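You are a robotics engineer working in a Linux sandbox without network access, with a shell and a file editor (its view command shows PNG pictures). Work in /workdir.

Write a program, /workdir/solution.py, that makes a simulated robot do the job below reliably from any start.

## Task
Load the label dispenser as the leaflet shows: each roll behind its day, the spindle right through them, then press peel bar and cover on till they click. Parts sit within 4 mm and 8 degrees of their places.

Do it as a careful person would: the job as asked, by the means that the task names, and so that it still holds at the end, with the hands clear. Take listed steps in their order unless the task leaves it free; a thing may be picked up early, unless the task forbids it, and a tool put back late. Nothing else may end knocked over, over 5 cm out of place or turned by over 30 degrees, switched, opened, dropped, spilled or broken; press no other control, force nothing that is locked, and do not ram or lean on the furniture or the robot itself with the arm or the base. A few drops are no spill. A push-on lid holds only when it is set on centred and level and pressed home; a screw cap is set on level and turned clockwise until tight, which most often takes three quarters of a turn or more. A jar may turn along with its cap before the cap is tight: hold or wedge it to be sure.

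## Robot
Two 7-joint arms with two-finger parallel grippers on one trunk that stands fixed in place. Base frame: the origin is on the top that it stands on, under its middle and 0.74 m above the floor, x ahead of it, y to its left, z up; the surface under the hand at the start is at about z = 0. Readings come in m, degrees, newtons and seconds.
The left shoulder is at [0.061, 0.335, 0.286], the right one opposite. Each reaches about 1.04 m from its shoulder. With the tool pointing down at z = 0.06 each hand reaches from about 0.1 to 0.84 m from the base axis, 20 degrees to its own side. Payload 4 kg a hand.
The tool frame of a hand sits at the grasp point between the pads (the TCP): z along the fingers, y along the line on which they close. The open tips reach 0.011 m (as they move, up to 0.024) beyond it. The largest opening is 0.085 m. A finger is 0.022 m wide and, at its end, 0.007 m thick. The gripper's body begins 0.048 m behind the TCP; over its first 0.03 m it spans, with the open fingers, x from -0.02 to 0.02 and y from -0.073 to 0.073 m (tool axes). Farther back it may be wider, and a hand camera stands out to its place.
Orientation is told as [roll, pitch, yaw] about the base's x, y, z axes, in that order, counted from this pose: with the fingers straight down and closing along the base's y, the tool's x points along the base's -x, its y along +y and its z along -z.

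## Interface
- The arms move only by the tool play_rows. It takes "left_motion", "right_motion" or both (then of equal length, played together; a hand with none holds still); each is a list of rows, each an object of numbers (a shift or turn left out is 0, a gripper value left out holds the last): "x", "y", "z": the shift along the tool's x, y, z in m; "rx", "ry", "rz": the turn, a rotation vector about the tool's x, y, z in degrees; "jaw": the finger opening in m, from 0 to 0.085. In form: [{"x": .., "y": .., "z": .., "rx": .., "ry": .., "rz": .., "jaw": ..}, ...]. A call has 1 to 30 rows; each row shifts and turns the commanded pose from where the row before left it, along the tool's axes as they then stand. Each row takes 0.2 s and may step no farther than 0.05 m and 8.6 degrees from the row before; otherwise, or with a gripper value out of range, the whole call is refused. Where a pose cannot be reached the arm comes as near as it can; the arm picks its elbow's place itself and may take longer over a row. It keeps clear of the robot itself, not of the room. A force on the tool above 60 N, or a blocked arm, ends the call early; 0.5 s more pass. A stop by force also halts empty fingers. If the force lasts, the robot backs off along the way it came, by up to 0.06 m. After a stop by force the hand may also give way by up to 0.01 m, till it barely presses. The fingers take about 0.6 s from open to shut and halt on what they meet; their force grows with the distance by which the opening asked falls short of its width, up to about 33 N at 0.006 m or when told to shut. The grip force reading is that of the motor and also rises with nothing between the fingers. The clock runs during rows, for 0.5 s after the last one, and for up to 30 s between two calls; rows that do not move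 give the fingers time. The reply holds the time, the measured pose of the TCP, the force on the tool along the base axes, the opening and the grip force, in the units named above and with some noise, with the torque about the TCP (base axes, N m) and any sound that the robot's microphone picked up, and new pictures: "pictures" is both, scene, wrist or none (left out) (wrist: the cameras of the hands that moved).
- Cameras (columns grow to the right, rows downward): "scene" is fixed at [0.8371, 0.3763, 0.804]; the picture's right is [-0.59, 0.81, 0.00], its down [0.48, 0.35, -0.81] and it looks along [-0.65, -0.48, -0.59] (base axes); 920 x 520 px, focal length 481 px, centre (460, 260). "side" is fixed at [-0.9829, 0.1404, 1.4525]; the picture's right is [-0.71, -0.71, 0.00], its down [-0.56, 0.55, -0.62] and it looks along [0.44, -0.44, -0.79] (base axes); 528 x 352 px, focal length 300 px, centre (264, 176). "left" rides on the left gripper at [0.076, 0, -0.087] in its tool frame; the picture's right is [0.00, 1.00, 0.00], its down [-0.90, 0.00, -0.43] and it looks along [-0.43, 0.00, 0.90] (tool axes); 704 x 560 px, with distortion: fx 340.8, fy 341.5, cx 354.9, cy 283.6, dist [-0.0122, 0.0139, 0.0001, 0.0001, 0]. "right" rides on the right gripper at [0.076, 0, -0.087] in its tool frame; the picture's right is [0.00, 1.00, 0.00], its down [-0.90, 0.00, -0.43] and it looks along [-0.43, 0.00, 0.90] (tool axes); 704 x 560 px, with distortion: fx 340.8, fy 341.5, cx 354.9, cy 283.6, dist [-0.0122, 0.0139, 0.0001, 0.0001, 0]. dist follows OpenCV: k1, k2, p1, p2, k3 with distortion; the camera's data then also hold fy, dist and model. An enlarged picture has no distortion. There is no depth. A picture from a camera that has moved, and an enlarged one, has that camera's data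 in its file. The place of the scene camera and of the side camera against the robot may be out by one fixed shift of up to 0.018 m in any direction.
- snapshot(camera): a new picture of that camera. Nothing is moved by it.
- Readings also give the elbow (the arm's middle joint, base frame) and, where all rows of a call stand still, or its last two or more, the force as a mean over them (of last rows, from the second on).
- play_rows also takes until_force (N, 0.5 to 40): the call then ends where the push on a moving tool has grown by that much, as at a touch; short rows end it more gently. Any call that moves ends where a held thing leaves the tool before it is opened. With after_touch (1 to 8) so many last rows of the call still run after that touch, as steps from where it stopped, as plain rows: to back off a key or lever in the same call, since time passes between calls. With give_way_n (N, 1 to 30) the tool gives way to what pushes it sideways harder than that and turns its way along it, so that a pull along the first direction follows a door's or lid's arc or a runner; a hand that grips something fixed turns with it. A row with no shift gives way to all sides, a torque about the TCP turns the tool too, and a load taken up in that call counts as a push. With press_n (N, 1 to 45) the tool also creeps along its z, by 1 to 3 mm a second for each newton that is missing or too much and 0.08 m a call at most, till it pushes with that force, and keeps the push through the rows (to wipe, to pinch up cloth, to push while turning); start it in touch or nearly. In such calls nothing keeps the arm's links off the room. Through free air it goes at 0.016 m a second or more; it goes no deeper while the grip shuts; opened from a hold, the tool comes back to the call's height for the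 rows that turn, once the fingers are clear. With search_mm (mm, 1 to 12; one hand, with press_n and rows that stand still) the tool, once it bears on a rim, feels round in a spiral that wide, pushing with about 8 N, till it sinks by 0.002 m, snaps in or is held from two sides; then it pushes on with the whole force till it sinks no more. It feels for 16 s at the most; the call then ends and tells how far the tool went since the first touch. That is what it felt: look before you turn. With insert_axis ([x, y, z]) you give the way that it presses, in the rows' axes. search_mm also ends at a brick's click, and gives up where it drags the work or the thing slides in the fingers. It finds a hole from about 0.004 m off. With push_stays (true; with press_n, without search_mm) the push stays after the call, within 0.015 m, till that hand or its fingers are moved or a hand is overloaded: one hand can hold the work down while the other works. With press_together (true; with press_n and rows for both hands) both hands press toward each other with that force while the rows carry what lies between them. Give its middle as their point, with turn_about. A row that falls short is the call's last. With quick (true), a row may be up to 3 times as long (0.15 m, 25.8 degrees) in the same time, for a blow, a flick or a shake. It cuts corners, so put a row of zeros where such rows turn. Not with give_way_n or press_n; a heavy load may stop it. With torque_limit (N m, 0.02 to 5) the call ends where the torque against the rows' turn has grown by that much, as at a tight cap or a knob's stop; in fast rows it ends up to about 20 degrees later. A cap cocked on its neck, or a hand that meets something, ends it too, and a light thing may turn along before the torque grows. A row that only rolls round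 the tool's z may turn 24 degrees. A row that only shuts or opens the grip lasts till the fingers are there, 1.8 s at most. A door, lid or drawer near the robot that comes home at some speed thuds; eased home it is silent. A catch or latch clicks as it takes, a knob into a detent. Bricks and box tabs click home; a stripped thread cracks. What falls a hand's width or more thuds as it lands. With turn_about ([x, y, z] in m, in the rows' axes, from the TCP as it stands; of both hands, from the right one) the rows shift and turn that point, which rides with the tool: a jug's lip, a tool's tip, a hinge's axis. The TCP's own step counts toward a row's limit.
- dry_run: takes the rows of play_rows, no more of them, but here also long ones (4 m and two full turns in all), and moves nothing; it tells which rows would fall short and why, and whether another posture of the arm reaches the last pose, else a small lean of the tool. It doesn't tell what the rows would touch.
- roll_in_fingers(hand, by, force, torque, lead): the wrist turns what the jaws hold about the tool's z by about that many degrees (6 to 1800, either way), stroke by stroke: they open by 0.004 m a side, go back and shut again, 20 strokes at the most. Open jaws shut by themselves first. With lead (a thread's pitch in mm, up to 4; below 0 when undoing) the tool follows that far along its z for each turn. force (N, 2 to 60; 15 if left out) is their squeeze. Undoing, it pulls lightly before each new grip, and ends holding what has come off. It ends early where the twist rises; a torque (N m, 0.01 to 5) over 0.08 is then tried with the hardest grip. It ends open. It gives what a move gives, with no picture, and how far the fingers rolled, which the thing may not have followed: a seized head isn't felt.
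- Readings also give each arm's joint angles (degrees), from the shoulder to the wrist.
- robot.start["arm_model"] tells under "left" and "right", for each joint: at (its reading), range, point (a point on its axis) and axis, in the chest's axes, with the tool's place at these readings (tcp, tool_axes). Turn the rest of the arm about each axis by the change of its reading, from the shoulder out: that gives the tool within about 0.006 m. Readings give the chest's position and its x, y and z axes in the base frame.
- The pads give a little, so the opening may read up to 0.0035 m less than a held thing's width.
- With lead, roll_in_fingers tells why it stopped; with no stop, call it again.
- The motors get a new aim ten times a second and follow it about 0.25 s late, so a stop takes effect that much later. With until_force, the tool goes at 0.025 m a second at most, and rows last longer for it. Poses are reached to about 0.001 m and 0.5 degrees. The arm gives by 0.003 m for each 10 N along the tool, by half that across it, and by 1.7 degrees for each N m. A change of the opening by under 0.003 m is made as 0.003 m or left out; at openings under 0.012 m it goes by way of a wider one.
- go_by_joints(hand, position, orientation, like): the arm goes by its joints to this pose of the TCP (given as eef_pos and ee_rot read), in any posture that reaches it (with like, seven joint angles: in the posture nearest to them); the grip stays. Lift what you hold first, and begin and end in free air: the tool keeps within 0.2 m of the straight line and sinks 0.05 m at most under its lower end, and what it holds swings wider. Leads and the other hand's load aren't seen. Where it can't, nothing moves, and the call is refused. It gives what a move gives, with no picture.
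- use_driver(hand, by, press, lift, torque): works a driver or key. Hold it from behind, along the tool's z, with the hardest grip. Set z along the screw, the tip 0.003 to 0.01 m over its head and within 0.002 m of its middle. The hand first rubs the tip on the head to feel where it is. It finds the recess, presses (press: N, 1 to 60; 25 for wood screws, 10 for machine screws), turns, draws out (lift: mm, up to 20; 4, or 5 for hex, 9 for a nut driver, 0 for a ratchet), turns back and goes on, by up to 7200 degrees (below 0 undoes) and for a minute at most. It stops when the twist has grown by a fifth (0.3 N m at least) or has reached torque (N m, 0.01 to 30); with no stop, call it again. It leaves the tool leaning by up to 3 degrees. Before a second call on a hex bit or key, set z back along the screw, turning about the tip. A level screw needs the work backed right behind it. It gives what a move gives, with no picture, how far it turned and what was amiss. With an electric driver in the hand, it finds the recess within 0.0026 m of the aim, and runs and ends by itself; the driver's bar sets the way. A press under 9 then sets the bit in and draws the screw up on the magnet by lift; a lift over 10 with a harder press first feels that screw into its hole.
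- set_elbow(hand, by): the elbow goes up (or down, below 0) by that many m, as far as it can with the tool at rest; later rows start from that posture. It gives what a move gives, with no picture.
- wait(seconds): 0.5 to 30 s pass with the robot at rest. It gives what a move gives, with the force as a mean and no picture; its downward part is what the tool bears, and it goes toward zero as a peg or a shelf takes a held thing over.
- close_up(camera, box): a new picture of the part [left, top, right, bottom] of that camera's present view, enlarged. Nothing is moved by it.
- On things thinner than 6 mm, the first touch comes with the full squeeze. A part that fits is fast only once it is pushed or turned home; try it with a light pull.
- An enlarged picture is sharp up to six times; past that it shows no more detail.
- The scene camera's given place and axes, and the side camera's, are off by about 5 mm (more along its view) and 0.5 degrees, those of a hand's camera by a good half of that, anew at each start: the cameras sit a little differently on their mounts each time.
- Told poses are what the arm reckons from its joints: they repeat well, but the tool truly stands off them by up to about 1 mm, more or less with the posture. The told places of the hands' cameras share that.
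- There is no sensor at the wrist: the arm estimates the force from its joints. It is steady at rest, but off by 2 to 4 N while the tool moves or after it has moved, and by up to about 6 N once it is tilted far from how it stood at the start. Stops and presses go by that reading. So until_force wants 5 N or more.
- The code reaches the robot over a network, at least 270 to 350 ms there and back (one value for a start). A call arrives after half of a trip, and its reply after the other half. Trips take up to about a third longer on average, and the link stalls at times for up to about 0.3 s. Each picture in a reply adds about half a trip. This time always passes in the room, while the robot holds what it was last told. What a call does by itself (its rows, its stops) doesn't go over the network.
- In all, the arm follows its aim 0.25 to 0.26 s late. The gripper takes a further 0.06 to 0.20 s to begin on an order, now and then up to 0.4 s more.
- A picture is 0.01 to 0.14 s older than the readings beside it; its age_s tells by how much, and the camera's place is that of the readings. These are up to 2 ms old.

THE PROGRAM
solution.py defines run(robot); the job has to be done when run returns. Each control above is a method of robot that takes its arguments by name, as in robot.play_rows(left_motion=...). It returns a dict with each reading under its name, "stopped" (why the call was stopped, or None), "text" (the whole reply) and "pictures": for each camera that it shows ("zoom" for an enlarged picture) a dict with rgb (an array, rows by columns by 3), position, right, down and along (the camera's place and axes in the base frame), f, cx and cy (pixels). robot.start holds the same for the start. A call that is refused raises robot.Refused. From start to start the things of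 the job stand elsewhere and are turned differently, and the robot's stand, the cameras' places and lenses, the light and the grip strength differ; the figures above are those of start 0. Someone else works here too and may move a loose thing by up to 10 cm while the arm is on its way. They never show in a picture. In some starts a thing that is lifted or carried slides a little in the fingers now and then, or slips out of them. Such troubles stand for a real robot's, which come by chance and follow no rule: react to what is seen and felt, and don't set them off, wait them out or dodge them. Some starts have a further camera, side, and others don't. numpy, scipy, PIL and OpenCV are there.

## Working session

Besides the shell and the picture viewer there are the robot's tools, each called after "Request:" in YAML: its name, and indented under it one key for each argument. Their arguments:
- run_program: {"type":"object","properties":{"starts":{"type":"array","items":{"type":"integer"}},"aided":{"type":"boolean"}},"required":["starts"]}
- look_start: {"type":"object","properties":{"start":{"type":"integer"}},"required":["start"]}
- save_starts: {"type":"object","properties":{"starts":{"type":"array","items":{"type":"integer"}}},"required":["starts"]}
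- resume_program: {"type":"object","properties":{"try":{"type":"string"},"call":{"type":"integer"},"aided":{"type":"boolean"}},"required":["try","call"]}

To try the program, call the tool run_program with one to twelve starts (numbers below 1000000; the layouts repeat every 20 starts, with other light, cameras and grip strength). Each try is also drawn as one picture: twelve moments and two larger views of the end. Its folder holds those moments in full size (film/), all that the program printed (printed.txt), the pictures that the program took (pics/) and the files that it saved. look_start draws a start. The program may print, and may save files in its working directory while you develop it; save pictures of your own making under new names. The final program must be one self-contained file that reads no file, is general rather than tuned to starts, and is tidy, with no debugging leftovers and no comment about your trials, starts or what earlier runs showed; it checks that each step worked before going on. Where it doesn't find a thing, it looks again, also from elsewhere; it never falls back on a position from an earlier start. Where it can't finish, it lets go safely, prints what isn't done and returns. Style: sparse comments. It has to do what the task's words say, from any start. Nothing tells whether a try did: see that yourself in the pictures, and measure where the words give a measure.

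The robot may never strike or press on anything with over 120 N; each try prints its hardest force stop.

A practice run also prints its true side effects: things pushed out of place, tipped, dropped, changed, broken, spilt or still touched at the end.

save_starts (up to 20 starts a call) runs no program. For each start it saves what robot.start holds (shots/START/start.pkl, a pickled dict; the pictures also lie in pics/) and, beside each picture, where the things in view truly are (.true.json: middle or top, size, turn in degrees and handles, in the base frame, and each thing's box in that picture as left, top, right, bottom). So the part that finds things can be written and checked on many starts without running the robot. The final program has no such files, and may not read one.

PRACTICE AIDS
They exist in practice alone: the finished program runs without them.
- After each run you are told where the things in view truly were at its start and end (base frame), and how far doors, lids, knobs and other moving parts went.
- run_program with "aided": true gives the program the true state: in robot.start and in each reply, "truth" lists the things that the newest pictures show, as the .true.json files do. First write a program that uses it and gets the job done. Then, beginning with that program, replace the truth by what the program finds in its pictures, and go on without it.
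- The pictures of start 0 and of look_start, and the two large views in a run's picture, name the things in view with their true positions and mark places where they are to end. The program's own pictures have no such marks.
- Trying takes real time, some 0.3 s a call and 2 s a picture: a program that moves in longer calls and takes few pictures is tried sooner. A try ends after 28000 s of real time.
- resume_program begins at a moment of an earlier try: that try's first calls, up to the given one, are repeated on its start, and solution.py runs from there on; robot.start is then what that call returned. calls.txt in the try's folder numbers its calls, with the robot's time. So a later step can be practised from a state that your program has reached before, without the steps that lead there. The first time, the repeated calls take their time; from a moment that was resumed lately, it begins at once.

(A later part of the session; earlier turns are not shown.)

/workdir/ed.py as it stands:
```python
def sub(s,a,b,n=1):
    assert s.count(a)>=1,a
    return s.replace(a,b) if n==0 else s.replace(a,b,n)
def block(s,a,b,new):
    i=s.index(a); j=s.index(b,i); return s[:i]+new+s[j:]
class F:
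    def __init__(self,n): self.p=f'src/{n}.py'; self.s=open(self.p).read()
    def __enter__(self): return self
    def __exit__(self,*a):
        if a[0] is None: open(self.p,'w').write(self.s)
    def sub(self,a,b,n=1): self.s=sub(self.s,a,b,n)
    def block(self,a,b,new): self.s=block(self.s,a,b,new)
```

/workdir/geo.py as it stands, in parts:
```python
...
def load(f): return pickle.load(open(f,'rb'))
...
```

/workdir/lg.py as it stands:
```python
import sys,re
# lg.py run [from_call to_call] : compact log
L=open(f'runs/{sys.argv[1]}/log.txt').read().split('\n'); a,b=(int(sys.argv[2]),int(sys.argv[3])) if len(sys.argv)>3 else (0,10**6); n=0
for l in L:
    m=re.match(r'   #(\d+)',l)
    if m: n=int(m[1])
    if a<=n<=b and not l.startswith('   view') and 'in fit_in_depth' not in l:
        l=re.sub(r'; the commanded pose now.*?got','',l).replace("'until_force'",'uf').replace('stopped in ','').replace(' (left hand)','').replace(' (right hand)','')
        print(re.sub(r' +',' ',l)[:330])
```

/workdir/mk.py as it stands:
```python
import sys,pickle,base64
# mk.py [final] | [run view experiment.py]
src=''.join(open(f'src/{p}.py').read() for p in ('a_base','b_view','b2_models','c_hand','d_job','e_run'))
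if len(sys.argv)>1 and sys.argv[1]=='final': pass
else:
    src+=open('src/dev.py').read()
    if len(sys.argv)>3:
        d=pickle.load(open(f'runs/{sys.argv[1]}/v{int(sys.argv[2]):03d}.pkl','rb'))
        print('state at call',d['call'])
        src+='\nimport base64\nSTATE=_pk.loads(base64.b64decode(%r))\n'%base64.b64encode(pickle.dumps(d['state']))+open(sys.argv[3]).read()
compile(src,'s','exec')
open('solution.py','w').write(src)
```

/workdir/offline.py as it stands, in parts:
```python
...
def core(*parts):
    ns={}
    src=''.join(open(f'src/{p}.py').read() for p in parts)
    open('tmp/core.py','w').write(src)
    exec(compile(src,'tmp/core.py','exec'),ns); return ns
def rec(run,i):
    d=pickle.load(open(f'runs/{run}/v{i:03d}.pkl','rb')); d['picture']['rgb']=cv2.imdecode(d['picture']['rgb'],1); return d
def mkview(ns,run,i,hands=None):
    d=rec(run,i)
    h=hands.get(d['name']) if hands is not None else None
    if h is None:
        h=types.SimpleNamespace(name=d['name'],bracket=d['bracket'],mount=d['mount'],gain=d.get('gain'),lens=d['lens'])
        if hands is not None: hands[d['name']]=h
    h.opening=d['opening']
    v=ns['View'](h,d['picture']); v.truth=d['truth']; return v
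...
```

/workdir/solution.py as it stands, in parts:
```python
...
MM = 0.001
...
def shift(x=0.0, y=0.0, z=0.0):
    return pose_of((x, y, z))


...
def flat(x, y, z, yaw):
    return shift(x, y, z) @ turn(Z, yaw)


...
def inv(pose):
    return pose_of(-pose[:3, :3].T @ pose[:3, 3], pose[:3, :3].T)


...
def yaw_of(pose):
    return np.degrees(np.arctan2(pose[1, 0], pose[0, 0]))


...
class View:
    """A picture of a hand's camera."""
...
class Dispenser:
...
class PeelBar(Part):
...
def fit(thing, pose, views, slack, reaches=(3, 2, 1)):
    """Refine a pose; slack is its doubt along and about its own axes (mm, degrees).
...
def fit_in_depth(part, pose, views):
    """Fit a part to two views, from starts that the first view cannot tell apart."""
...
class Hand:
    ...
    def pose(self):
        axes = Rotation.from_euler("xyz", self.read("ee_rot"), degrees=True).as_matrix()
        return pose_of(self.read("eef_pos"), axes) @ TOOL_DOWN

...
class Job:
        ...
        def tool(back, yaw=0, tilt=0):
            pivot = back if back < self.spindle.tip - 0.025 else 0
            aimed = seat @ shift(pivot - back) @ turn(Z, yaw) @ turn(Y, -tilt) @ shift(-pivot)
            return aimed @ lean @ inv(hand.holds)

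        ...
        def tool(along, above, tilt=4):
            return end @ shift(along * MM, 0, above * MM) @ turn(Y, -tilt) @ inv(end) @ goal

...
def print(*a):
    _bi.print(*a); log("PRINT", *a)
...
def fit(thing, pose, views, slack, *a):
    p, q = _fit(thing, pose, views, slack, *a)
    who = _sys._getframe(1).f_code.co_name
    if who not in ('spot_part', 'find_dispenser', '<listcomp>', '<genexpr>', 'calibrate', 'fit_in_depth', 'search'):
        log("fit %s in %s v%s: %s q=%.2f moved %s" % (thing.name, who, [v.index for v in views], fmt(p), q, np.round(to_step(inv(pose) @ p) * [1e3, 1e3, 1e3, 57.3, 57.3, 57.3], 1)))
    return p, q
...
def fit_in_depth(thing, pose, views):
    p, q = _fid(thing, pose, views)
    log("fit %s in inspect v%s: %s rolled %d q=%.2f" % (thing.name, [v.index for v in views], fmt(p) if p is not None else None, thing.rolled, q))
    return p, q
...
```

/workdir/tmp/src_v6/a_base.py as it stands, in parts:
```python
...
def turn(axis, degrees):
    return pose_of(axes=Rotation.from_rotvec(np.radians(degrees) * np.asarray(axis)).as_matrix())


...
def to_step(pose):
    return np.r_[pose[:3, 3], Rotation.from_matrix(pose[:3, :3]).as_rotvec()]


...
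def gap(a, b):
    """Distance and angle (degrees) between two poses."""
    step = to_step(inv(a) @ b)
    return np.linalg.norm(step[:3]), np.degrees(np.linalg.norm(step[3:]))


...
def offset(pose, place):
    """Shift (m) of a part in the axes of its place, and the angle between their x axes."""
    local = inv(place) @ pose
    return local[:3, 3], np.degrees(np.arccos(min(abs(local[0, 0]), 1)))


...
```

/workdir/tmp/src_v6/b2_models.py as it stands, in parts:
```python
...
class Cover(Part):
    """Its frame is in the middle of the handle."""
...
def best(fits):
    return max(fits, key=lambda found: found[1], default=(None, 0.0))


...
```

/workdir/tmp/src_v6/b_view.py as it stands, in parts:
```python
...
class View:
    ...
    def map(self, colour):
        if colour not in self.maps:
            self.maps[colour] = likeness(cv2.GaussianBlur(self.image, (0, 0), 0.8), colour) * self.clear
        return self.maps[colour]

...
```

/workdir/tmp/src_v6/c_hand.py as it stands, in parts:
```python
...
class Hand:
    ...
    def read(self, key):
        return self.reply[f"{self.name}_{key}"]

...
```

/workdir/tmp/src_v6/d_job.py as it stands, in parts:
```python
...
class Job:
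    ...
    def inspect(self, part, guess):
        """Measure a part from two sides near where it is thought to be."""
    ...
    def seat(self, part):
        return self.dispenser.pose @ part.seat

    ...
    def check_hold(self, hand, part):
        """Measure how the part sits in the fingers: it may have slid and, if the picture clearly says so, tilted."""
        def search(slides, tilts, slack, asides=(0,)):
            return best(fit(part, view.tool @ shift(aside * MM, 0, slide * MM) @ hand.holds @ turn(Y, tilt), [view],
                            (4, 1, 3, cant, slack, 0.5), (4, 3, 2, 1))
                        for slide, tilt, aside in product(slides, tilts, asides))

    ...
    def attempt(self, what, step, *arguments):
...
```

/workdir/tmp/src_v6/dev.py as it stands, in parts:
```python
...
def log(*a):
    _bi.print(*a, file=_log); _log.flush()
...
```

```bash
cd /workdir && cp tmp/final_v6.py solution.py && python3 lg.py 051_start185 272 296 | cut -c1-175; cat > t185.py <<'E'
import json,glob,types,numpy as np,cv2
from offline import *
ns=core('a_base','b_view','b2_models','c_hand','d_job'); globals().update({k:v for k,v in ns.items() if not k.startswith('__')})
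st=rec('051_start185',76)['state']
def V(f,name,opening):
    d=json.load(open(f'runs/050_start185/pics/{f}.json')); d['rgb']=cv2.imread(f'runs/050_start185/pics/{f}.png')[:,:,::-1].copy()
    s=st['hands'][name]; h=types.SimpleNamespace(name=name,bracket=s['bracket'],mount=s['mount'],gain=s['gain'],opening=opening)
    return View(h,d)
def fmt(p): return "%s yaw %.2f tilt %.2f" % (np.round(p[:3, 3] * 1000, 1), yaw_of(p), np.degrees(np.arcsin(np.clip(p[2, 0], -1, 1))))
bar=PeelBar(); D=Dispenser(); D.empty=False; D.pose=st['things']['dispenser']['pose']
if __name__=='__main__':
    p=flat(.341,-.25,.023,-87)
    p,q=fit_in_depth(bar,p,[V('354_zoom','right',.085),V('356_zoom','right',.085)]); print('inspect',fmt(p),q)
    for f in ('359_zoom','361_zoom'):
        v=V(f,'right',.022); p,q=fit(bar,p,[v],(2,2,1.5,0,.1,1),(4,3,2,1)); print(f,fmt(p),q,'tool',fmt(v.tool))
    holds=inv(v.tool)@p; holds[1,3]=0
    v=V('368_right','right',.0115); print('tool',fmt(v.tool),'pred',fmt(v.tool@holds))
    for sl in (0,4,8,12):
        for slack in (0,4):
            p,q=fit(bar,v.tool@shift(0,0,sl*MM)@holds,[v],(4,1,3,0,slack,.5),(4,3,2,1)); print(sl,slack,fmt(p),round(q,2))
    print('disp',fmt(D.pose)); d,q=fit(D,D.pose,[v],(1.5,1.5,.3,0,0,.1),(4,2,1)); print(fmt(d),q)
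    for f in ('352_right','389_zoom','394_zoom'):
        w=V(f,'right',.085); d,q=fit(D,D.pose,[w],(6,6,.7,0,0,2),(7,4,2,1)); print(f,fmt(d),q)
    p,q=fit_in_depth(bar,D.pose@bar.seat,[V('392_zoom','right',.085),V('394_zoom','right',.085)]); print('after',fmt(p),q)
E
python3 t185.py
```

```text
 #273 t=551 r [227.2 66.3 63.4] [0.1, -4.2, -90.0] F[1.2, 0.1, 0.9] w12.0 j55 39 -19 103 19 44 4 
 #274 t=553 r [227.3 66.3 45.5] [0.1, -4.1, -90.0] {uf: 7} F[0.5, 0.0, 0.6] w12.0 j55 41 -18 104 20 41 3 
 #275 t=555 r [227.4 70.9 45.9] [0.0, -4.2, -90.0] F[0.4, -4.6, 1.0] w12.0 j56 41 -18 103 20 42 3 
 #276 t=556 r [227.2 70.1 42.1] [0.1, -2.1, -90.1] F[-0.3, -4.8, 0.3] w12.0 j55 41 -18 105 21 38 3 
 #277 t=557 r [226.9 69.6 39.9] [-0.2, -0.4, -90.1] {uf: 8} F[0.2, -3.3, 4.3] w12.0 j54 40 -18 107 21 35 3 
 #278 t=561 r [227. 69.1 38.5] [0.1, -0.4, -90.1] {uf: 30} F[-1.3, -3.9, 3.4] w12.0 j54 40 -18 107 21 35 3 heard: snap | row 12: TOUCH
 #279 t=562 r [227. 69.1 38.5] [0.1, -0.4, -90.1] F[-0.5, -5.2, 3.4] w12.0 j54 40 -18 107 21 35 3 
 #280 t=564 r [227. 69.1 38.6] [0.0, -0.3, -90.1] F[-0.3, -0.7, 1.2] w17.6 j54 40 -18 107 21 35 3 
 #281 t=565 r [227.3 71. 50.3] [0.1, -0.3, -90.1] F[0.5, 0.7, -0.6] w17.6 j54 39 -19 107 20 36 3 
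 #282 t=567 r [227.5 70.9 113.7] [0.1, -0.3, -90.1] F[0.8, 0.5, -1.1] w17.6 j51 33 -22 104 17 46 6 
 #283 t=568 r [227. 70.8 119.3] [0.1, -0.3, -90.1] F[1.2, -0.5, -0.7] w17.6 j51 32 -23 103 16 47 7 
 #284 t=570 r [237.3 19.6 166.4] [0.4, 20.7, -90.1] F[-0.4, 0.3, -0.1] w85.2 j20 17 -39 125 1 22 30 
fit dispenser in see_dispenser v[76]: [257.7 38.8 7.7] yaw -90.06 tilt 0.00 q=1.00 moved [-0.3 0.5 -0.3 0. 0. 0.1]
fit peel bar in sits v[76]: [227.8 38.1 22.1] yaw -90.30 tilt -0.95 q=0.92 moved [ 0.7 -0.3 -0.6 0. 0.9 -0.2]
 #286 t=574 r [ 408.4 -195.9 184.4] [0.0, -2.4, -90.2] F[0.5, 0.2, 0.2] w85.2 j0 20 -29 109 15 54 52 
fit cover in inspect v[77]: [ 409.7 -245. 35.2] yaw -87.35 tilt -0.30 q=0.98 moved [ 0.6 0.1 -4.1 -0. -0.1 -0.6]
 #288 t=577 r [ 408.8 -276.9 185.2] [0.3, 25.3, -89.8] F[-0.1, 0.2, -1.0] w85.2 j-48 26 -48 115 -8 48 99 
 #289 t=579 r [ 409. -278.1 184.6] [-0.1, 25.4, -90.1] F[0.0, 0.3, -0.3] w85.2 j-28 20 -19 115 -23 52 115 
fit cover in inspect v[77, 78]: [ 409.6 -246.3 32.8] yaw -87.37 tilt 1.34 rolled 0 q=0.99
 #291 t=583 r [ 410.2 -246.1 148.2] [0.1, 0.1, -87.5] F[0.4, -0.4, 1.9] w77.2 j4 20 -11 115 5 44 73 
 #292 t=586 r [ 409. -245.9 100.6] [0.0, 0.2, -87.5] {uf: 7} F[0.7, -0.6, 1.8] w77.2 j5 25 -10 119 7 35 71 
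 #293 t=588 r [ 409.5 -246.4 64.7] [0.0, 0.2, -87.5] {uf: 7} F[0.8, 0.2, 1.7] w77.2 j6 30 -8 121 9 28 70 
fit cover in grasp v[79]: [ 409.4 -245.7 35.2] yaw -87.40 tilt 0.02 q=0.97 moved [-0.6 -0.3 2.4 -0. -0. -0. ]
 #295 t=591 r [ 409.3 -245.8 27.9] [0.0, 0.2, -87.5] {uf: 7} F[0.0, 0.6, 1.7] w77.2 j8 35 -7 122 10 22 68 
fit cover in grasp v[80]: [ 409.4 -245.3 35.1] yaw -87.34 tilt 0.06 q=1.00 moved [-0.4 0. -0.1 0. -0. 0.1]
inspect [ 343.1 -249.1   20.3] yaw -87.36 tilt 0.05 0.94
359_zoom [ 342.7 -248.6   21.1] yaw -87.35 tilt 0.14 1.0 tool [ 341.4 -218.8   77.3] yaw 92.63 tilt 0.03
361_zoom [ 342.5 -248.4   20.8] yaw -87.39 tilt 0.14 1.0 tool [ 341.4 -218.6   38.7] yaw 92.61 tilt 0.03
tool [227.8  68.3  69.2] yaw 89.87 tilt 0.19 pred [227.8  38.6  51.3] yaw -90.12 tilt -0.02
0 0 [228.6  37.7  52.6] yaw -90.34 tilt -0.02 0.7
0 4 [228.5  37.6  51.8] yaw -90.15 tilt -4.67 0.83
4 0 [228.6  37.7  50.4] yaw -90.44 tilt -0.02 0.78
4 4 [228.5  37.6  51.7] yaw -90.17 tilt -4.65 0.83
8 0 [228.6  37.7  49.5] yaw -90.48 tilt -0.02 0.74
8 4 [228.4  37.6  51.6] yaw -90.19 tilt -4.69 0.86
12 0 [228.9  37.9  43.9] yaw -90.50 tilt -0.02 0.61
12 4 [228.5  37.7  50.5] yaw -90.15 tilt -5.50 0.84
disp [257.1  38.5   7.2] yaw -90.16 tilt 0.00
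[256.3  39.    7.2] yaw -90.30 tilt 0.00 0.8983050847457628
352_right [257.5  38.6   6.7] yaw -90.24 tilt 0.00 0.6730769230769231
389_zoom [257.2  38.9   7.5] yaw -90.21 tilt 0.00 1.0
394_zoom [257.   39.    7.3] yaw -90.18 tilt 0.00 0.8333333333333334
after [227.   41.7  24.9] yaw -90.21 tilt -2.37 0.8627450980392157
```

```bash
cd /workdir && cat > t186.py <<'E'
from t185 import *
import re
out=[]
for r in sorted(glob.glob('runs/03[69]_*')+glob.glob('runs/04[247]_*')):
    L=open(r+'/log.txt').read()
    m=re.search(r'fit peel bar in check_hold v\[(\d+)\]',L)
    if not m: continue
    i=int(m[1]); d=rec(r[5:],i); v=mkview(ns,r[5:],i); holds=d['state']['hands'][d['name']]['holds']
    res=[best(fit(bar,v.tool@shift(0,0,sl*MM)@holds,[v],(4,1,3,0,slack,.5),(4,3,2,1)) for sl in (0,4,8,12)) for slack in (0,4)]
    s=[to_step(inv(v.tool@holds)@p)*[1e3,1e3,1e3,57.3,57.3,57.3] for p,q in res]
    out.append(f"{r.split('start')[1]}: {res[0][1]:.2f}/{res[1][1]:.2f} dz {s[0][2]:.0f}/{s[1][2]:.0f} tilt {s[1][4]:.1f}")
print(' | '.join(out))
C=[l.split() for l in open('runs/050_start185/calls.txt')]
shots=[c for c in C if c[3] in('snapshot','close_up')]
fs=[f for f in sorted(glob.glob('runs/050_start185/pics/*.json')) if 'true' not in f and not f.split('/')[-1].startswith('000')]
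N=[f.split('/')[-1][:-5] for c,f in zip(shots,fs) if int(c[0])>320]; P=[json.load(open(f))['position'] for c,f in zip(shots,fs) if int(c[0])>320]
for k,(n,p) in enumerate(zip(N,P)):
    if 'zoom' not in n and abs(p[0]-.228)<.01 and .15<p[2]<.16:
        name=n.split('_')[1]; v=V(n,name,.0115); g=shift(z=.03)@D.pose@bar.seat
        res=[best(fit(bar,shift(0,0,-sl*MM)@g,[v],(4,1,3,0,slack,.5),(4,3,2,1)) for sl in (-4,0,4,8)) for slack in (0,4)]
        print(n,[(fmt(p),round(q,2)) for p,q in res])
        if k+3<len(N) and 'zoom' in N[k+3]:
            p,q=fit_in_depth(bar,D.pose@bar.seat,[V(N[k+2],'right',.085),V(N[k+3],'right',.085)]); print('   after',p is not None and fmt(p),round(q,2))
E
python3 t186.py
```

```text
20: 0.86/0.84 dz -0/-1 tilt 0.9 | 29: 0.96/0.96 dz 1/-0 tilt 0.8 | 33: 0.91/0.91 dz -0/-0 tilt 0.4 | 36: 0.98/0.95 dz 1/-1 tilt 2.5 | 38: 0.95/0.95 dz 0/-0 tilt 0.3 | 41: 0.95/0.98 dz 1/1 tilt -0.3 | 42: 0.89/0.89 dz 1/0 tilt 0.8 | 43: 0.92/0.90 dz -0/-1 tilt 0.7 | 44: 0.93/0.93 dz 1/1 tilt 0.3 | 45: 0.95/0.95 dz 1/1 tilt -0.2 | 46: 0.93/0.93 dz -0/-0 tilt 0.5 | 47: 0.93/0.96 dz 0/-1 tilt 0.6 | 48: 0.90/0.90 dz 1/1 tilt -0.1 | 50: 0.94/0.94 dz 0/-0 tilt 0.3 | 51: 0.95/0.98 dz 0/0 tilt 0.3 | 52: 0.98/0.98 dz 0/0 tilt -0.1 | 54: 0.96/0.96 dz 1/1 tilt 0.0 | 57: 0.92/0.92 dz 1/0 tilt 0.4 | 59: 0.94/0.96 dz -0/0 tilt -0.1 | 60: 0.96/0.96 dz 1/1 tilt 0.2 | 64: 0.89/0.89 dz 0/1 tilt -0.1 | 72: 0.95/0.95 dz 0/1 tilt 0.1 | 76: 0.94/0.98 dz 0/0 tilt 1.3 | 78: 0.81/0.95 dz 1/-11 tilt 10.0 | 80: 0.93/0.89 dz 0/0 tilt 0.5 | 81: 0.95/0.93 dz 0/0 tilt -0.2 | 82: 0.90/0.93 dz 0/0 tilt 0.3 | 83: 0.97/0.98 dz 14/14 tilt 0.0 | 85: 0.87/0.90 dz 0/-0 tilt 0.6 | 86: 0.92/0.90 dz 0/0 tilt 0.5 | 87: 0.87/0.86 dz 0/0 tilt -0.1 | 89: 0.94/0.94 dz 1/0 tilt 0.2 | 93: 0.95/0.93 dz 0/-0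 tilt 0.9 | 95: 0.93/0.93 dz 1/1 tilt -0.2 | 104: 0.93/0.93 dz 1/1 tilt -0.1 | 108: 0.98/0.98 dz 1/-1 tilt 0.7 | 110: 0.91/0.91 dz 1/1 tilt 0.6 | 111: 0.91/0.92 dz 2/-0 tilt 1.0 | 112: 0.83/0.96 dz -1/-1 tilt 3.4 | 114: 0.95/0.92 dz 7/6 tilt 1.4 | 116: 0.97/0.98 dz 1/-0 tilt 0.7 | 117: 0.81/0.81 dz 4/0 tilt 2.3 | 118: 0.88/0.89 dz 1/-1 tilt 0.8 | 119: 0.93/0.91 dz 1/1 tilt 0.2 | 123: 0.98/0.98 dz 1/2 tilt -0.6 | 135: 0.94/0.94 dz -1/-1 tilt 1.0
368_right [('[228.8  37.5  57.8] yaw -89.99 tilt 0.00', np.float64(0.79)), ('[228.5  37.6  51.9] yaw -90.16 tilt -4.67', np.float64(0.88))]
   after [227.   41.7  24.9] yaw -90.21 tilt -2.37 0.86
423_left [('[228.3  39.9  55.1] yaw -90.62 tilt 0.00', np.float64(0.98)), ('[228.3  39.5  55.2] yaw -90.63 tilt -0.18', np.float64(0.98))]
   after [228.   38.5  21.6] yaw -90.28 tilt 0.06 0.89
479_left [('[229.2  45.4  50.4] yaw -90.88 tilt 0.00', np.float64(0.95)), ('[229.1  40.5  50.2] yaw -90.92 tilt -1.47', np.float64(0.95))]
   after [229.3  29.8  21.2] yaw -90.96 tilt 4.45 0.89
535_left [('[229.7  34.   54.6] yaw -90.64 tilt 0.00', np.float64(1.0)), ('[229.7  37.3  54.7] yaw -90.61 tilt 0.92', np.float64(1.0))]
   after [228.3  39.8  22.2] yaw -90.43 tilt -0.14 0.92
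590_left [('[229.5  34.9  55. ] yaw -90.30 tilt 0.00', np.float64(1.0)), ('[229.5  39.2  54.6] yaw -90.25 tilt 1.03', np.float64(1.0))]
   after False 0.0
```

```bash
cd /workdir && cat > solution.py <<'E'
def run(robot):
    r = robot.snapshot(camera="right")
    for t in r["truth"]:
        if t["name"] in ("peel bar", "label dispenser"):
            print({k: v for k, v in t.items() if k != "box"})
    print(robot.start["right_eef_pos"], robot.start["right_ee_rot"], robot.start["right_gripper_width"])
E
```

```text
(no output)
```

Request:
resume_program:
  try: "050_start185"
  call: 321
  aided: true

```text
start 185: the program ran to its end; ended at 646 s after 1 calls; force stops 0; side effects: dots bar is still touched; picture: runs/052_start185/film.png
truly, at the start (base frame, m): label dispenser middle [0.258, 0.026, 0.032], turned 176.0 degrees; monday label roll middle [0.252, 0.312, 0.034], turned 4.0 degrees; tuesday label roll middle [0.343, 0.234, 0.034], turned 4.0 degrees; wednesday label roll middle [0.332, 0.401, 0.034], turned 4.0 degrees; thursday label roll middle [0.255, 0.256, 0.034], turned 4.0 degrees; friday label roll middle [0.336, 0.345, 0.034], turned 4.0 degrees; saturday label roll middle [0.248, 0.368, 0.034], turned 4.0 degrees; sunday label roll middle [0.339, 0.29, 0.034], turned 4.0 degrees; roll spindle middle [0.307, -0.253, 0.021], turned -177.0 degrees; peel bar middle [0.341, -0.25, 0.023], turned -87.0 degrees; dispenser cover middle [0.408, -0.247, 0.025], turned -87.0 degrees; roll board middle [0.295, 0.315, 0.007], turned -86.0 degrees; label dispenser leaflet middle [0.576, 0.016, 0.133], turned -89.0 degrees; parts rest middle [0.366, -0.248, 0.01], turned -87.0 degrees
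truly, at the end (base frame, m): label dispenser middle [0.255, 0.038, 0.032], turned -90.0 degrees; monday label roll middle [0.283, 0.127, 0.036], turned 0.0 degrees; tuesday label roll middle [0.283, 0.097, 0.035], turned 180.0 degrees; wednesday label roll middle [0.282, 0.067, 0.035], turned 180.0 degrees; thursday label roll middle [0.282, 0.037, 0.035], turned 180.0 degrees; friday label roll middle [0.282, 0.007, 0.035], turned 179.0 degrees; saturday label roll middle [0.282, -0.023, 0.035], turned 0.0 degrees; sunday label roll middle [0.282, -0.053, 0.035], turned 180.0 degrees; roll spindle middle [0.283, 0.024, 0.034], turned 180.0 degrees; peel bar middle [0.228, 0.037, 0.053], turned -90.0 degrees; dispenser cover middle [0.408, -0.246, 0.025], turned -87.0 degrees; roll board middle [0.295, 0.315, 0.007], turned -87.0 degrees; label dispenser leaflet middle [0.576, 0.016, 0.133], turned -89.0 degrees; parts rest middle [0.367, -0.248, 0.01], turned -87.0 degrees; spare spray arm middle [0.188, 0.4, -0.142], turned -90.0 degrees
truly, parts that move: brown delivery carton back wall turns from 90 (shut) to 0 (open) degrees: 178 at the start, 178 to 178 on the way, 178 at the end; brown delivery carton back bottom flap turns from 90 (shut) to 0 (open) degrees: 0 at the start, 0 to 0 on the way, 0 at the end; brown delivery carton left wall turns from 90 (shut) to 0 (open) degrees: 2 at the start, 2 to 2 on the way, 2 at the end; brown delivery carton left bottom flap turns from 90 (shut) to 0 (open) degrees: 0 at the start, 0 to 0 on the way, 0 at the end
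{'name': 'label dispenser', 'centre': [0.255, 0.038, 0.032], 'size': [0.234, 0.126, 0.063], 'yaw': -90.0, 'tilt': 0, 'foot_top_z': [0.0, 0.063]}
{'name': 'peel bar', 'centre': [0.228, 0.037, 0.053], 'size': [0.224, 0.012, 0.014], 'yaw': -90.0, 'tilt': 4, 'foot_top_z': [0.037, 0.068]}
[0.2282, 0.0678, 0.0695] [0.0, 0.1, -90.1] 0.012
```

```bash
cd /workdir && cp tmp/final_v6.py solution.py && for r in 042_start78 047_start112; do n=$(grep -n "peel bar in check_hold" runs/$r/log.txt | head -1 | cut -d: -f1); sed -n "$((n-9)),$((n+10))p" runs/$r/log.txt | grep -v "^   view" | sed 's/ j-\?[0-9].* \(-\?[0-9]\+\) /  /; s/  */ /g' | cut -c1-150; echo; done; python3 - <<'E'
import re,cv2,numpy as np
from offline import *
ims=[]
for r in ('042_start78','047_start112','047_start114'):
    i=int(re.search(r'fit peel bar in check_hold v\[(\d+)\]',open(f'runs/{r}/log.txt').read())[1])
    ims.append(rec(r,i)['picture']['rgb'][:,220:490,::-1])
ims.append(cv2.imread('runs/050_start185/pics/368_right.png')[:,220:490])
cv2.imwrite('tmp/a.png',np.hstack(ims))
E
```

```text
fit peel bar in grasp v[83]: [ 350.5 -270.1 21.9] yaw -90.07 tilt 0.03 q=1.00 moved [-0.2 0.2 0.4 0. -0. 0. ]
 #295 t=561 r [ 350.3 -240.5 38.8] [0.0, 0.1, -89.8] F[1.6, -0.1, 0.3] w11.8 
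 #296 t=562 r [ 350.7 -240.6 50.8] [0.0, 0.1, -89.9] F[0.6, 0.1, -1.2] w11.8 
 #297 t=564 r [ 350.3 -240.6 94. ] [0.0, 0.1, -89.9] F[-0.4, 0.1, -0.3] w11.8 
 #298 t=567 r [ 228.1 -240.6 93.4] [-3.2, -1.3, -89.9] F[0.8, 0.0, -0.6] w11.8 
 #299 t=571 r [227.4 60.2 93.5] [0.1, 0.3, -90.1] F[-0.3, 0.5, -0.5] w11.8 
 #300 t=572 r [227.1 60.9 70.6] [0.2, -0.4, -90.0] {'until_force': 7} F[-0.2, 2.3, 3.0] w11.8 
fit peel bar in check_hold v[84]: [226.2 28.9 54.8] yaw -90.61 tilt 0.43 slid [ 0.5 -0.9 1.4 -0. 0. -0.7]
fit dispenser in check_dispenser v[84]: [255.8 31.4 8. ] yaw -89.89 tilt 0.00 q=0.58 moved [-1.2 -0.7 0.2 0. 0. -0. ]
 #302 t=575 r [226.5 61.1 63. ] [-0.1, -3.5, -89.6] F[-1.3, 5.1, -0.8] w11.8 
 #303 t=577 r [226.3 62.3 48. ] [0.0, -3.8, -89.4] {'until_force': 7} F[-1.0, 1.7, -0.9] w11.8 (right hand): TOUCH; the commanded pose now lies on the
 #304 t=579 r [226.7 63.9 45.8] [-0.3, -4.7, -89.5] F[0.4, -8.7, 4.8] w11.8 
 #305 t=580 r [226.3 63.5 45.6] [0.1, -2.6, -89.7] F[-1.0, -8.1, 9.4] w11.8 
 #306 t=582 r [226.5 62.3 45.6] [0.1, -1.0, -89.5] {'until_force': 8} F[-1.9, 0.0, 0.7] w11.8 (right hand): TOUCH; the commanded pose now lies on the 
 #307 t=583 r [226.4 62. 45.9] [0.0, -0.1, -89.5] {'until_force': 8} F[-0.2, 0.1, 1.9] w11.8 (right hand): TOUCH; the commanded pose now lies on the r
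 #308 t=586 r [226.3 61.4 43.8] [0.1, 1.5, -89.5] {'until_force': 30} F[1.2, -1.0, 0.3] w11.8 (right hand): TOUCH; the commanded pose now lies on the 
 #309 t=587 r [226.3 61.4 43.8] [0.1, 1.5, -89.5] F[1.6, -2.3, 1.4] w11.8 
 #310 t=589 r [226.3 61.4 43.7] [0.1, 1.5, -89.5] F[0.9, 1.3, -0.9] w18.1 

fit peel bar in grasp v[74]: [ 348.1 -199.6 21.8] yaw -90.14 tilt 0.02 q=0.97 moved [ 0.2 -0. 0.1 -0. 0. -0. ]
 #269 t=564 r [ 347.8 -170.1 38.7] [0.2, -0.1, -90.0] F[-0.4, -0.6, 0.5] w12.0 
 #270 t=566 r [ 348.3 -169.6 51. ] [-0.1, -0.3, -90.0] F[-1.1, -1.5, -0.3] w12.0 
 #271 t=567 r [ 347.7 -169.8 94.4] [-0.1, -0.3, -89.9] F[0.0, 0.5, -0.5] w12.0 
 #272 t=570 r [ 225.3 -169.6 93.8] [-0.1, -0.3, -90.0] F[2.1, 0.8, -2.1] w12.0 
 #273 t=574 r [226. 119.1 92.8] [0.3, -0.2, -90.0] F[1.2, -2.6, -0.7] w12.0 
 #274 t=575 r [226.3 118.9 68.9] [0.3, -0.1, -90.0] {'until_force': 7} F[0.1, -0.2, 0.4] w12.0 
fit peel bar in check_hold v[75]: [226.3 89. 50.9] yaw -90.06 tilt 0.17 slid [ 0.6 0.3 -1.2 -0. -0. 0.1]
fit dispenser in check_dispenser v[75]: [256. 89.9 7.9] yaw -90.26 tilt 0.00 q=0.72 moved [-0.5 -0. -0. 0. 0. -0. ]
 #276 t=577 r [226. 117.6 65.2] [0.2, -4.1, -90.0] F[-0.3, 0.1, 0.5] w12.0 
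 #277 t=579 r [226.5 117.1 47.5] [0.1, -4.0, -90.0] {'until_force': 7} F[-0.7, -0.3, -0.7] w12.0 
 #278 t=581 r [226.4 121.7 47.2] [0.1, -4.2, -90.1] F[-0.2, -4.7, 0.9] w12.0 
 #279 t=582 r [226.1 121.1 44. ] [0.1, -2.1, -90.3] F[0.0, -2.9, 0.8] w12.0 
 #280 t=584 r [226.4 120.6 41.9] [0.0, -0.9, -90.3] {'until_force': 8} F[0.5, -2.8, 3.9] w12.0 
 #281 t=587 r [226.8 119.9 37.7] [0.0, -0.4, -90.3] {'until_force': 30} F[0.3, -2.3, 1.7] w12.0 (right hand): TOUCH; the commanded pose now lies on th
 #282 t=588 r [226.8 119.9 37.7] [0.0, -0.5, -90.3] F[-0.1, -4.7, 2.6] w12.0 
 #283 t=590 r [226.8 120. 37.7] [0.0, -0.4, -90.4] F[-0.4, 0.7, 0.6] w17.6 
 #284 t=591 r [226.3 121.2 49.2] [0.1, -0.3, -89.9] F[-0.7, 0.5, 0.7] w17.6 
```

View /workdir/tmp/a.png

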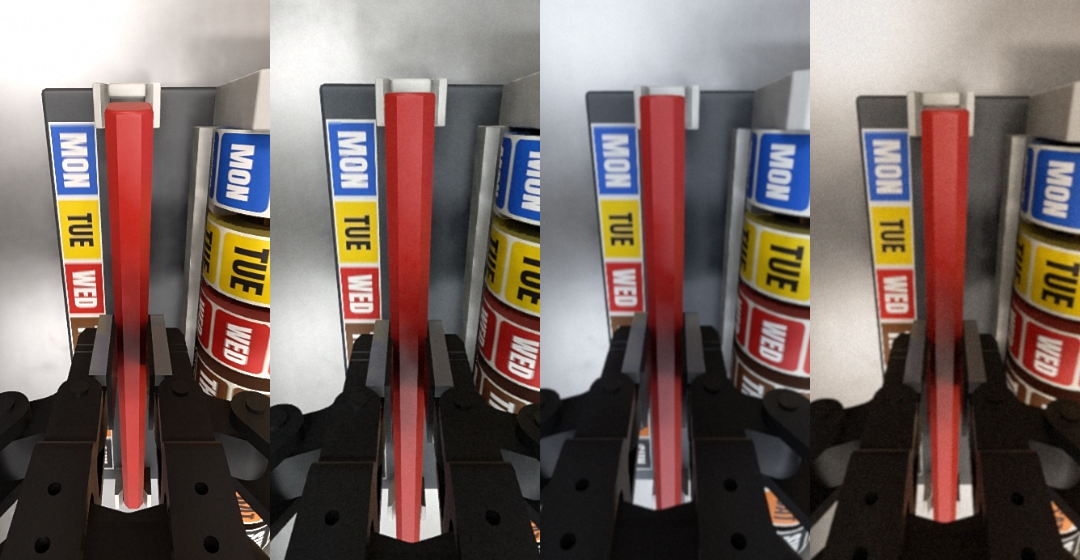

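```bash
cd /workdir && cat > tmp/p.py <<'E'
from ed import F
with F('b2_models') as f:
    f.sub("""    sure = 0.8
""", """    sure, tilt_proof = 0.8, 0.2
""")
    f.sub("lays, sure = (0, 90), 0.93", "lays, sure, tilt_proof = (0, 90), 0.93, 0.04")
with F('d_job') as f:
    f.sub("""            return best(fit(part, view.tool @ shift(aside * MM, 0, slide * MM) @ hand.holds @ turn(Y, tilt), [view],
                            (4, 1, 3, cant, slack, 0.5), (4, 3, 2, 1))
                        for slide, tilt, aside in product(slides, tilts, asides))
""", """            fits = [fit(part, view.tool @ shift(aside * MM, 0, slide * MM) @ hand.holds @ turn(Y, tilt), [view],
                        (4, 1, 3, cant, slack, 0.5), (4, 3, 2, 1)) for slide, tilt, aside in product(slides, tilts, asides)]
            return max(fits, key=lambda found: found[1] - 5 * gap(found[0], view.tool @ hand.holds)[0])
""")
    f.sub("straight[1] + 0.2 else", "straight[1] + part.tilt_proof else")
    f.sub("""            part.upside_down = part is self.bar  # it looks the same either way up, but clicks only one way
""", """            part.upside_down = part is self.bar and self.lies_in_clips()
""")
    f.sub("""    def press_on(self, part):
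""", """    def lies_in_clips(self):
        \"\"\"The peel bar looks the same either way up: if it lies right and will not click, it is upside down.\"\"\"
        found, quality = self.inspect(self.bar, self.seat(self.bar))
        return quality > 0.5 and offset(found[2], self.seat(self.bar))[1] < 1.3

    def press_on(self, part):
""")
E
python3 tmp/p.py && cat > t187.py <<'E'
from t185 import *
import re
parts={p.name:p for p in [*map(Roll,range(7)),PeelBar(),Cover()]}
n=0
for r in sorted(glob.glob('runs/04[47]_*')+glob.glob('runs/042_start78')):
    for m in re.finditer(r'fit (.*?) in check_hold v\[(\d+)\]: .*? slid \[(.*?)\]',open(r+'/log.txt').read()):
        i=int(m[2]); d=rec(r[5:],i); v=mkview(ns,r[5:],i); holds=d['state']['hands'][d['name']]['holds']; part=parts[m[1]]
        if d['state']['things'][m[1]].get('rolled'): continue
        old=np.array(m[3].split(),float)
        if 'roll' in m[1] and abs(old[:3]).max()<1.5: continue
        h=types.SimpleNamespace(look=lambda:v,holds=holds,opening=d['opening']); j=types.SimpleNamespace(cover=parts['cover'])
        try: Job.check_hold(j,h,part)
        except Failed: print(r,m[1],'failed',old); continue
        new=to_step(inv(holds)@h.holds)*[1e3,1e3,1e3,57.3,57.3,57.3]; n+=1
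        if abs(new-old).max()>1: print(r[5:],m[1],old,np.round(new,1))
print(n,'compared')
E
python3 t187.py
```

```text
042_start78 peel bar [ 0.5 -0.9  1.4 -0.   0.  -0.7] [ -0.3  -0.3 -10.8   0.   10.   -0.2]
047_start112 peel bar [ 0.6  0.3 -1.2 -0.  -0.   0.1] [ 0.5  0.2 -1.   0.   3.4  0.3]
80 compared
```

```bash
cd /workdir && grep "peel bar in check_hold" runs/051_start185/log.txt; cat > x.py <<'E'
def experiment(job, robot):
    for h in job.hands: h.aim = h.pose
    pick = job.pick
    def once(part):
        job.pick = pick
        return job.right
    job.pick = once
    job.attempt("peel bar", job.press_on, job.bar)
E
python3 mk.py 051_start185 75 x.py; cat > x2.py <<'E'
def experiment(job, robot):
    for h in job.hands: h.aim = h.pose; h.held = None
    job.bar.pose = job.seat(job.bar)
    job.bar.upside_down = job.lies_in_clips()
    print("upside down:", job.bar.upside_down)
    job.attempt("peel bar", job.press_on, job.bar)
E
sed -n '386,395p' runs/050_start185/calls.txt | tr '\n' ';'
```

```text
fit peel bar in check_hold v[75]: [230.1  38.4  53.7] yaw -90.22 tilt -0.15 slid [ 0.4  0.6  1.3  0.   0.  -0.2]
state at call 272
386 778.5 s play_rows;387 779.9 s play_rows;388 783.3 s play_rows;389 787.6 s play_rows;390 788.9 s play_rows;391 790.7 s play_rows;392 791.7 s play_rows;393 796.5 s play_rows;394 801.6 s play_rows;395 801.9 s close_up;
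```

Request:
resume_program:
  try: "050_start185"
  call: 321

```text
start 185: the program ran to its end; ended at 670 s after 18 calls; force stops 0; side effects: none; picture: runs/053_start185/film.png
truly, at the start (base frame, m): label dispenser middle [0.258, 0.026, 0.032], turned 176.0 degrees; monday label roll middle [0.252, 0.312, 0.034], turned 4.0 degrees; tuesday label roll middle [0.343, 0.234, 0.034], turned 4.0 degrees; wednesday label roll middle [0.332, 0.401, 0.034], turned 4.0 degrees; thursday label roll middle [0.255, 0.256, 0.034], turned 4.0 degrees; friday label roll middle [0.336, 0.345, 0.034], turned 4.0 degrees; saturday label roll middle [0.248, 0.368, 0.034], turned 4.0 degrees; sunday label roll middle [0.339, 0.29, 0.034], turned 4.0 degrees; roll spindle middle [0.307, -0.253, 0.021], turned -177.0 degrees; peel bar middle [0.341, -0.25, 0.023], turned -87.0 degrees; dispenser cover middle [0.408, -0.247, 0.025], turned -87.0 degrees; roll board middle [0.295, 0.315, 0.007], turned -86.0 degrees; label dispenser leaflet middle [0.576, 0.016, 0.133], turned -89.0 degrees; parts rest middle [0.366, -0.248, 0.01], turned -87.0 degrees
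truly, at the end (base frame, m): label dispenser middle [0.255, 0.038, 0.032], turned -90.0 degrees; monday label roll middle [0.283, 0.127, 0.036], turned 0.0 degrees; tuesday label roll middle [0.283, 0.097, 0.035], turned 180.0 degrees; wednesday label roll middle [0.283, 0.067, 0.035], turned 180.0 degrees; thursday label roll middle [0.282, 0.037, 0.035], turned 180.0 degrees; friday label roll middle [0.282, 0.007, 0.035], turned 180.0 degrees; saturday label roll middle [0.282, -0.023, 0.035], turned 0.0 degrees; sunday label roll middle [0.282, -0.053, 0.035], turned 180.0 degrees; roll spindle middle [0.283, 0.024, 0.034], turned 180.0 degrees; peel bar middle [0.226, 0.038, 0.023], turned -90.0 degrees; dispenser cover middle [0.408, -0.246, 0.025], turned -87.0 degrees; parts rest middle [0.367, -0.248, 0.01], turned -87.0 degrees; roll board middle [0.295, 0.315, 0.007], turned -87.0 degrees; label dispenser leaflet middle [0.576, 0.016, 0.133], turned -89.0 degrees
```

```bash
cd /workdir && grep -h "check_hold\|heard" runs/053_start185/log.txt | cut -c1-200; python3 mk.py 051_start185 75 x2.py
```

```text
fit peel bar in check_hold v[1]: [228.6  38.   52. ] yaw -90.15 tilt -4.60 slid [ 1.1  0.7  0.3 -0.   4.3 -0.1]
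   #11 t=661 r [226.3  70.4  37.3] [0.0, -4.8, -90.3] {'until_force': 30} F[0.0, -2.7, 2.2] w12.0 j59 42 -14 103 16 41 6 heard: snap | stopped in row 12 (right hand): TOUCH; the commanded pose now lie
state at call 272
```

Request:
resume_program:
  try: "050_start185"
  call: 340

```text
start 185: the program ran to its end; ended at 743 s after 35 calls; force stops 0; side effects: none; picture: runs/054_start185/film.png
truly, at the start (base frame, m): label dispenser middle [0.258, 0.026, 0.032], turned 176.0 degrees; monday label roll middle [0.252, 0.312, 0.034], turned 4.0 degrees; tuesday label roll middle [0.343, 0.234, 0.034], turned 4.0 degrees; wednesday label roll middle [0.332, 0.401, 0.034], turned 4.0 degrees; thursday label roll middle [0.255, 0.256, 0.034], turned 4.0 degrees; friday label roll middle [0.336, 0.345, 0.034], turned 4.0 degrees; saturday label roll middle [0.248, 0.368, 0.034], turned 4.0 degrees; sunday label roll middle [0.339, 0.29, 0.034], turned 4.0 degrees; roll spindle middle [0.307, -0.253, 0.021], turned -177.0 degrees; peel bar middle [0.341, -0.25, 0.023], turned -87.0 degrees; dispenser cover middle [0.408, -0.247, 0.025], turned -87.0 degrees; roll board middle [0.295, 0.315, 0.007], turned -86.0 degrees; label dispenser leaflet middle [0.576, 0.016, 0.133], turned -89.0 degrees; parts rest middle [0.366, -0.248, 0.01], turned -87.0 degrees
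truly, at the end (base frame, m): label dispenser middle [0.255, 0.038, 0.032], turned -90.0 degrees; monday label roll middle [0.283, 0.127, 0.036], turned 0.0 degrees; tuesday label roll middle [0.283, 0.097, 0.035], turned 180.0 degrees; wednesday label roll middle [0.282, 0.067, 0.035], turned 180.0 degrees; thursday label roll middle [0.282, 0.037, 0.035], turned 180.0 degrees; friday label roll middle [0.282, 0.007, 0.035], turned 180.0 degrees; saturday label roll middle [0.282, -0.023, 0.035], turned 0.0 degrees; sunday label roll middle [0.282, -0.053, 0.035], turned 180.0 degrees; roll spindle middle [0.282, 0.024, 0.034], turned 180.0 degrees; peel bar middle [0.226, 0.038, 0.023], turned -90.0 degrees; dispenser cover middle [0.408, -0.246, 0.025], turned -87.0 degrees; parts rest middle [0.367, -0.248, 0.01], turned -87.0 degrees; label dispenser leaflet middle [0.576, 0.016, 0.133], turned -89.0 degrees; roll board middle [0.295, 0.315, 0.007], turned -87.0 degrees
upside down: False
```

Request:
resume_program:
  try: "050_start185"
  call: 392

```text
start 185: the program ran to its end; ended at 990 s after 85 calls; force stops 0; side effects: none; picture: runs/055_start185/film.png
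truly, at the start (base frame, m): label dispenser middle [0.258, 0.026, 0.032], turned 176.0 degrees; monday label roll middle [0.252, 0.312, 0.034], turned 4.0 degrees; tuesday label roll middle [0.343, 0.234, 0.034], turned 4.0 degrees; wednesday label roll middle [0.332, 0.401, 0.034], turned 4.0 degrees; thursday label roll middle [0.255, 0.256, 0.034], turned 4.0 degrees; friday label roll middle [0.336, 0.345, 0.034], turned 4.0 degrees; saturday label roll middle [0.248, 0.368, 0.034], turned 4.0 degrees; sunday label roll middle [0.339, 0.29, 0.034], turned 4.0 degrees; roll spindle middle [0.307, -0.253, 0.021], turned -177.0 degrees; peel bar middle [0.341, -0.25, 0.023], turned -87.0 degrees; dispenser cover middle [0.408, -0.247, 0.025], turned -87.0 degrees; roll board middle [0.295, 0.315, 0.007], turned -86.0 degrees; label dispenser leaflet middle [0.576, 0.016, 0.133], turned -89.0 degrees; parts rest middle [0.366, -0.248, 0.01], turned -87.0 degrees
truly, at the end (base frame, m): label dispenser middle [0.255, 0.038, 0.032], turned -90.0 degrees; monday label roll middle [0.283, 0.127, 0.036], turned 0.0 degrees; tuesday label roll middle [0.283, 0.097, 0.035], turned 180.0 degrees; wednesday label roll middle [0.283, 0.067, 0.035], turned 180.0 degrees; thursday label roll middle [0.282, 0.037, 0.035], turned 180.0 degrees; friday label roll middle [0.282, 0.007, 0.035], turned 180.0 degrees; saturday label roll middle [0.282, -0.023, 0.035], turned 0.0 degrees; sunday label roll middle [0.282, -0.053, 0.035], turned 180.0 degrees; roll spindle middle [0.283, 0.024, 0.034], turned 180.0 degrees; peel bar middle [0.226, 0.038, 0.023], turned -90.0 degrees; dispenser cover middle [0.408, -0.246, 0.025], turned -87.0 degrees; roll board middle [0.295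, 0.315, 0.007], turned -87.0 degrees; green t-shirt middle [0.392, -0.678, 0.044], its own corners (two of the hem, then the upper outer ends) [[0.297, -0.687, 0.005], [0.402, -0.658, 0.002], [0.311, -0.807, 0.012], [0.322, -0.618, 0.001]], the middle of its top edge [0.503, -0.71, 0.005], 12% lying open; label dispenser leaflet middle [0.576, 0.016, 0.133], turned -89.0 degrees; parts rest middle [0.367, -0.248, 0.01], turned -87.0 degrees
upside down: True
peel bar: it has been moved
```

```bash
cd /workdir && for r in 054 055; do grep -h "^fit peel\|heard\|PRINT" runs/${r}_start185/log.txt | sed 's/  */ /g; s/{.*heard/heard/' | cut -c1-140; echo; done
```

```text
fit peel bar in inspect v[1]: [228.1 42. 27. ] yaw -89.08 tilt -0.31 q=0.90 moved [-3.8 -0.5 4.8 -0. 0.3 1. ]
fit peel bar in inspect v[1, 2]: [226.9 41.4 24.9] yaw -90.22 tilt -2.31 rolled 0 q=0.86
fit peel bar in inspect v[1, 2]: [227.1 40.3 25.1] yaw -89.59 tilt -1.13 rolled 90 q=0.67
PRINT upside down: False
fit peel bar in inspect v[3]: [228.5 42. 27.1] yaw -89.00 tilt -0.22 q=0.91 moved [-3.8 -0.1 4.9 -0. 0.2 1. ]
fit peel bar in inspect v[3, 4]: [227.1 41.6 24.6] yaw -90.23 tilt -2.37 rolled 0 q=0.87
fit peel bar in inspect v[3, 4]: [226.2 42.6 22.9] yaw -90.25 tilt -2.42 rolled 90 q=0.67
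fit peel bar in grasp v[5]: [226.4 41.8 26.9] yaw -90.16 tilt -2.41 q=0.95 moved [-0.3 -0.7 2.2 -0. 0. 0.1]
fit peel bar in grasp v[6]: [226.4 41.6 27.4] yaw -90.18 tilt -2.41 q=1.00 moved [ 0.2 -0. 0.5 0. 0. -0. ]
fit peel bar in check_hold v[7]: [228.8 38.8 51.9] yaw -90.42 tilt -0.31 slid [-0.2 0.7 -0. 0. -0. -0.1]
 #28 t=733 r [226.5 69.9 39.6] [0.1, -0.3, -90.4] heard: snap | stopped in row 11 (right hand): TOUCH; the commanded pose now lies on the ro
fit peel bar in sits v[8]: [227.3 38.3 22.2] yaw -90.49 tilt -1.12 q=0.94 moved [ 0.8 -0.3 -0.5 0. 1.1 -0.3]

fit peel bar in inspect v[1]: [227.7 37.9 21.5] yaw -90.45 tilt -0.06 q=0.92 moved [ 0.2 -0.9 -0.7 0. 0.1 -0.4]
fit peel bar in inspect v[1, 2]: [227.8 38.3 21.8] yaw -90.38 tilt 0.08 rolled 0 q=0.91
fit peel bar in inspect v[1, 2]: [228.1 39.2 22.3] yaw -89.73 tilt 1.29 rolled 90 q=0.67
PRINT upside down: True
fit peel bar in inspect v[3]: [227.8 38. 21.5] yaw -90.42 tilt -0.08 q=0.93 moved [ 0.2 -0.8 -0.7 0. 0.1 -0.4]
fit peel bar in inspect v[3, 4]: [228.1 38.3 22.2] yaw -90.40 tilt -0.03 rolled 0 q=0.94
fit peel bar in grasp v[5]: [227.3 39.9 23.4] yaw -90.36 tilt -0.06 q=0.94 moved [-1.6 -0.8 1.2 0. 0.1 0. ]
fit peel bar in grasp v[6]: [227. 40.2 24. ] yaw -90.36 tilt -0.07 q=0.96 moved [-0.3 -0.2 0.6 0. 0. 0. ]
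fit peel bar in check_hold v[7]: [379.9 23.9 258.3] yaw -177.13 tilt 0.49 slid [ 1. 0.8 -8.5 0. -3.1 -0.7]
fit peel bar in grasp v[8]: [377.5 26.1 257.3] yaw -177.05 tilt 0.17 q=0.57 moved [ 1.8 -2.3 1.2 -0. -0. -0.3]
fit peel bar in grasp v[9]: [376. 27.4 258.4] yaw -177.06 tilt 1.49 q=0.29 moved [ 1.5 1.2 1.3 0. -0. 1.3]
PRINT peel bar: it has been moved
fit peel bar in inspect v[11]: [227.7 38.4 21.3] yaw -90.02 tilt 0.17 q=0.86 moved [ 1.9 0.7 -2.7 -0. -0.2 0.3]
fit peel bar in inspect v[11, 12]: [227.8 38.6 21.6] yaw -90.09 tilt 0.05 rolled 0 q=0.87
fit peel bar in inspect v[11, 12]: [228. 39.2 22.1] yaw -89.56 tilt 1.03 rolled 90 q=0.66
fit peel bar in grasp v[13]: [227.1 40.1 23.2] yaw -90.04 tilt -0.06 q=0.92 moved [-1.4 -0.7 1.5 0. 0.1 0.1]
fit peel bar in grasp v[14]: [227. 40.1 24.1] yaw -90.11 tilt -0.07 q=0.98 moved [-0. -0.1 0.9 0. 0. -0.1]
fit peel bar in check_hold v[15]: [378.6 22. 258.3] yaw -174.22 tilt 0.44 slid [ 2.7 1. -7.7 0. -6.2 -0.4]
fit peel bar in grasp v[16]: [375.9 24.6 258.3] yaw -174.18 tilt 1.12 q=0.48 moved [ 1.7 -0.6 1.8 0. -0. 0.7]
fit peel bar in grasp v[17]: [375.1 24.8 258.6] yaw -174.18 tilt 1.44 q=0.40 moved [ 0.7 0.3 0.3 0. -0. 0.3]
fit peel bar in check_hold v[18]: [228.2 38.6 43.1] yaw -90.73 tilt -5.80 slid [ -1. 0.5 -10.1 0. 5.8 -0.4]
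 #79 t=981 l [227.6 65.7 43.3] [-0.1, 6.1, 89.5] heard: snap | stopped in row 10 (left hand): TOUCH; the commanded pose now lies on the row'
fit peel bar in sits v[19]: [228.1 37.6 22.3] yaw -90.26 tilt 0.46 q=0.85 moved [-0.2 -0.3 -0.4 -0. -0.5 -0. ]
```

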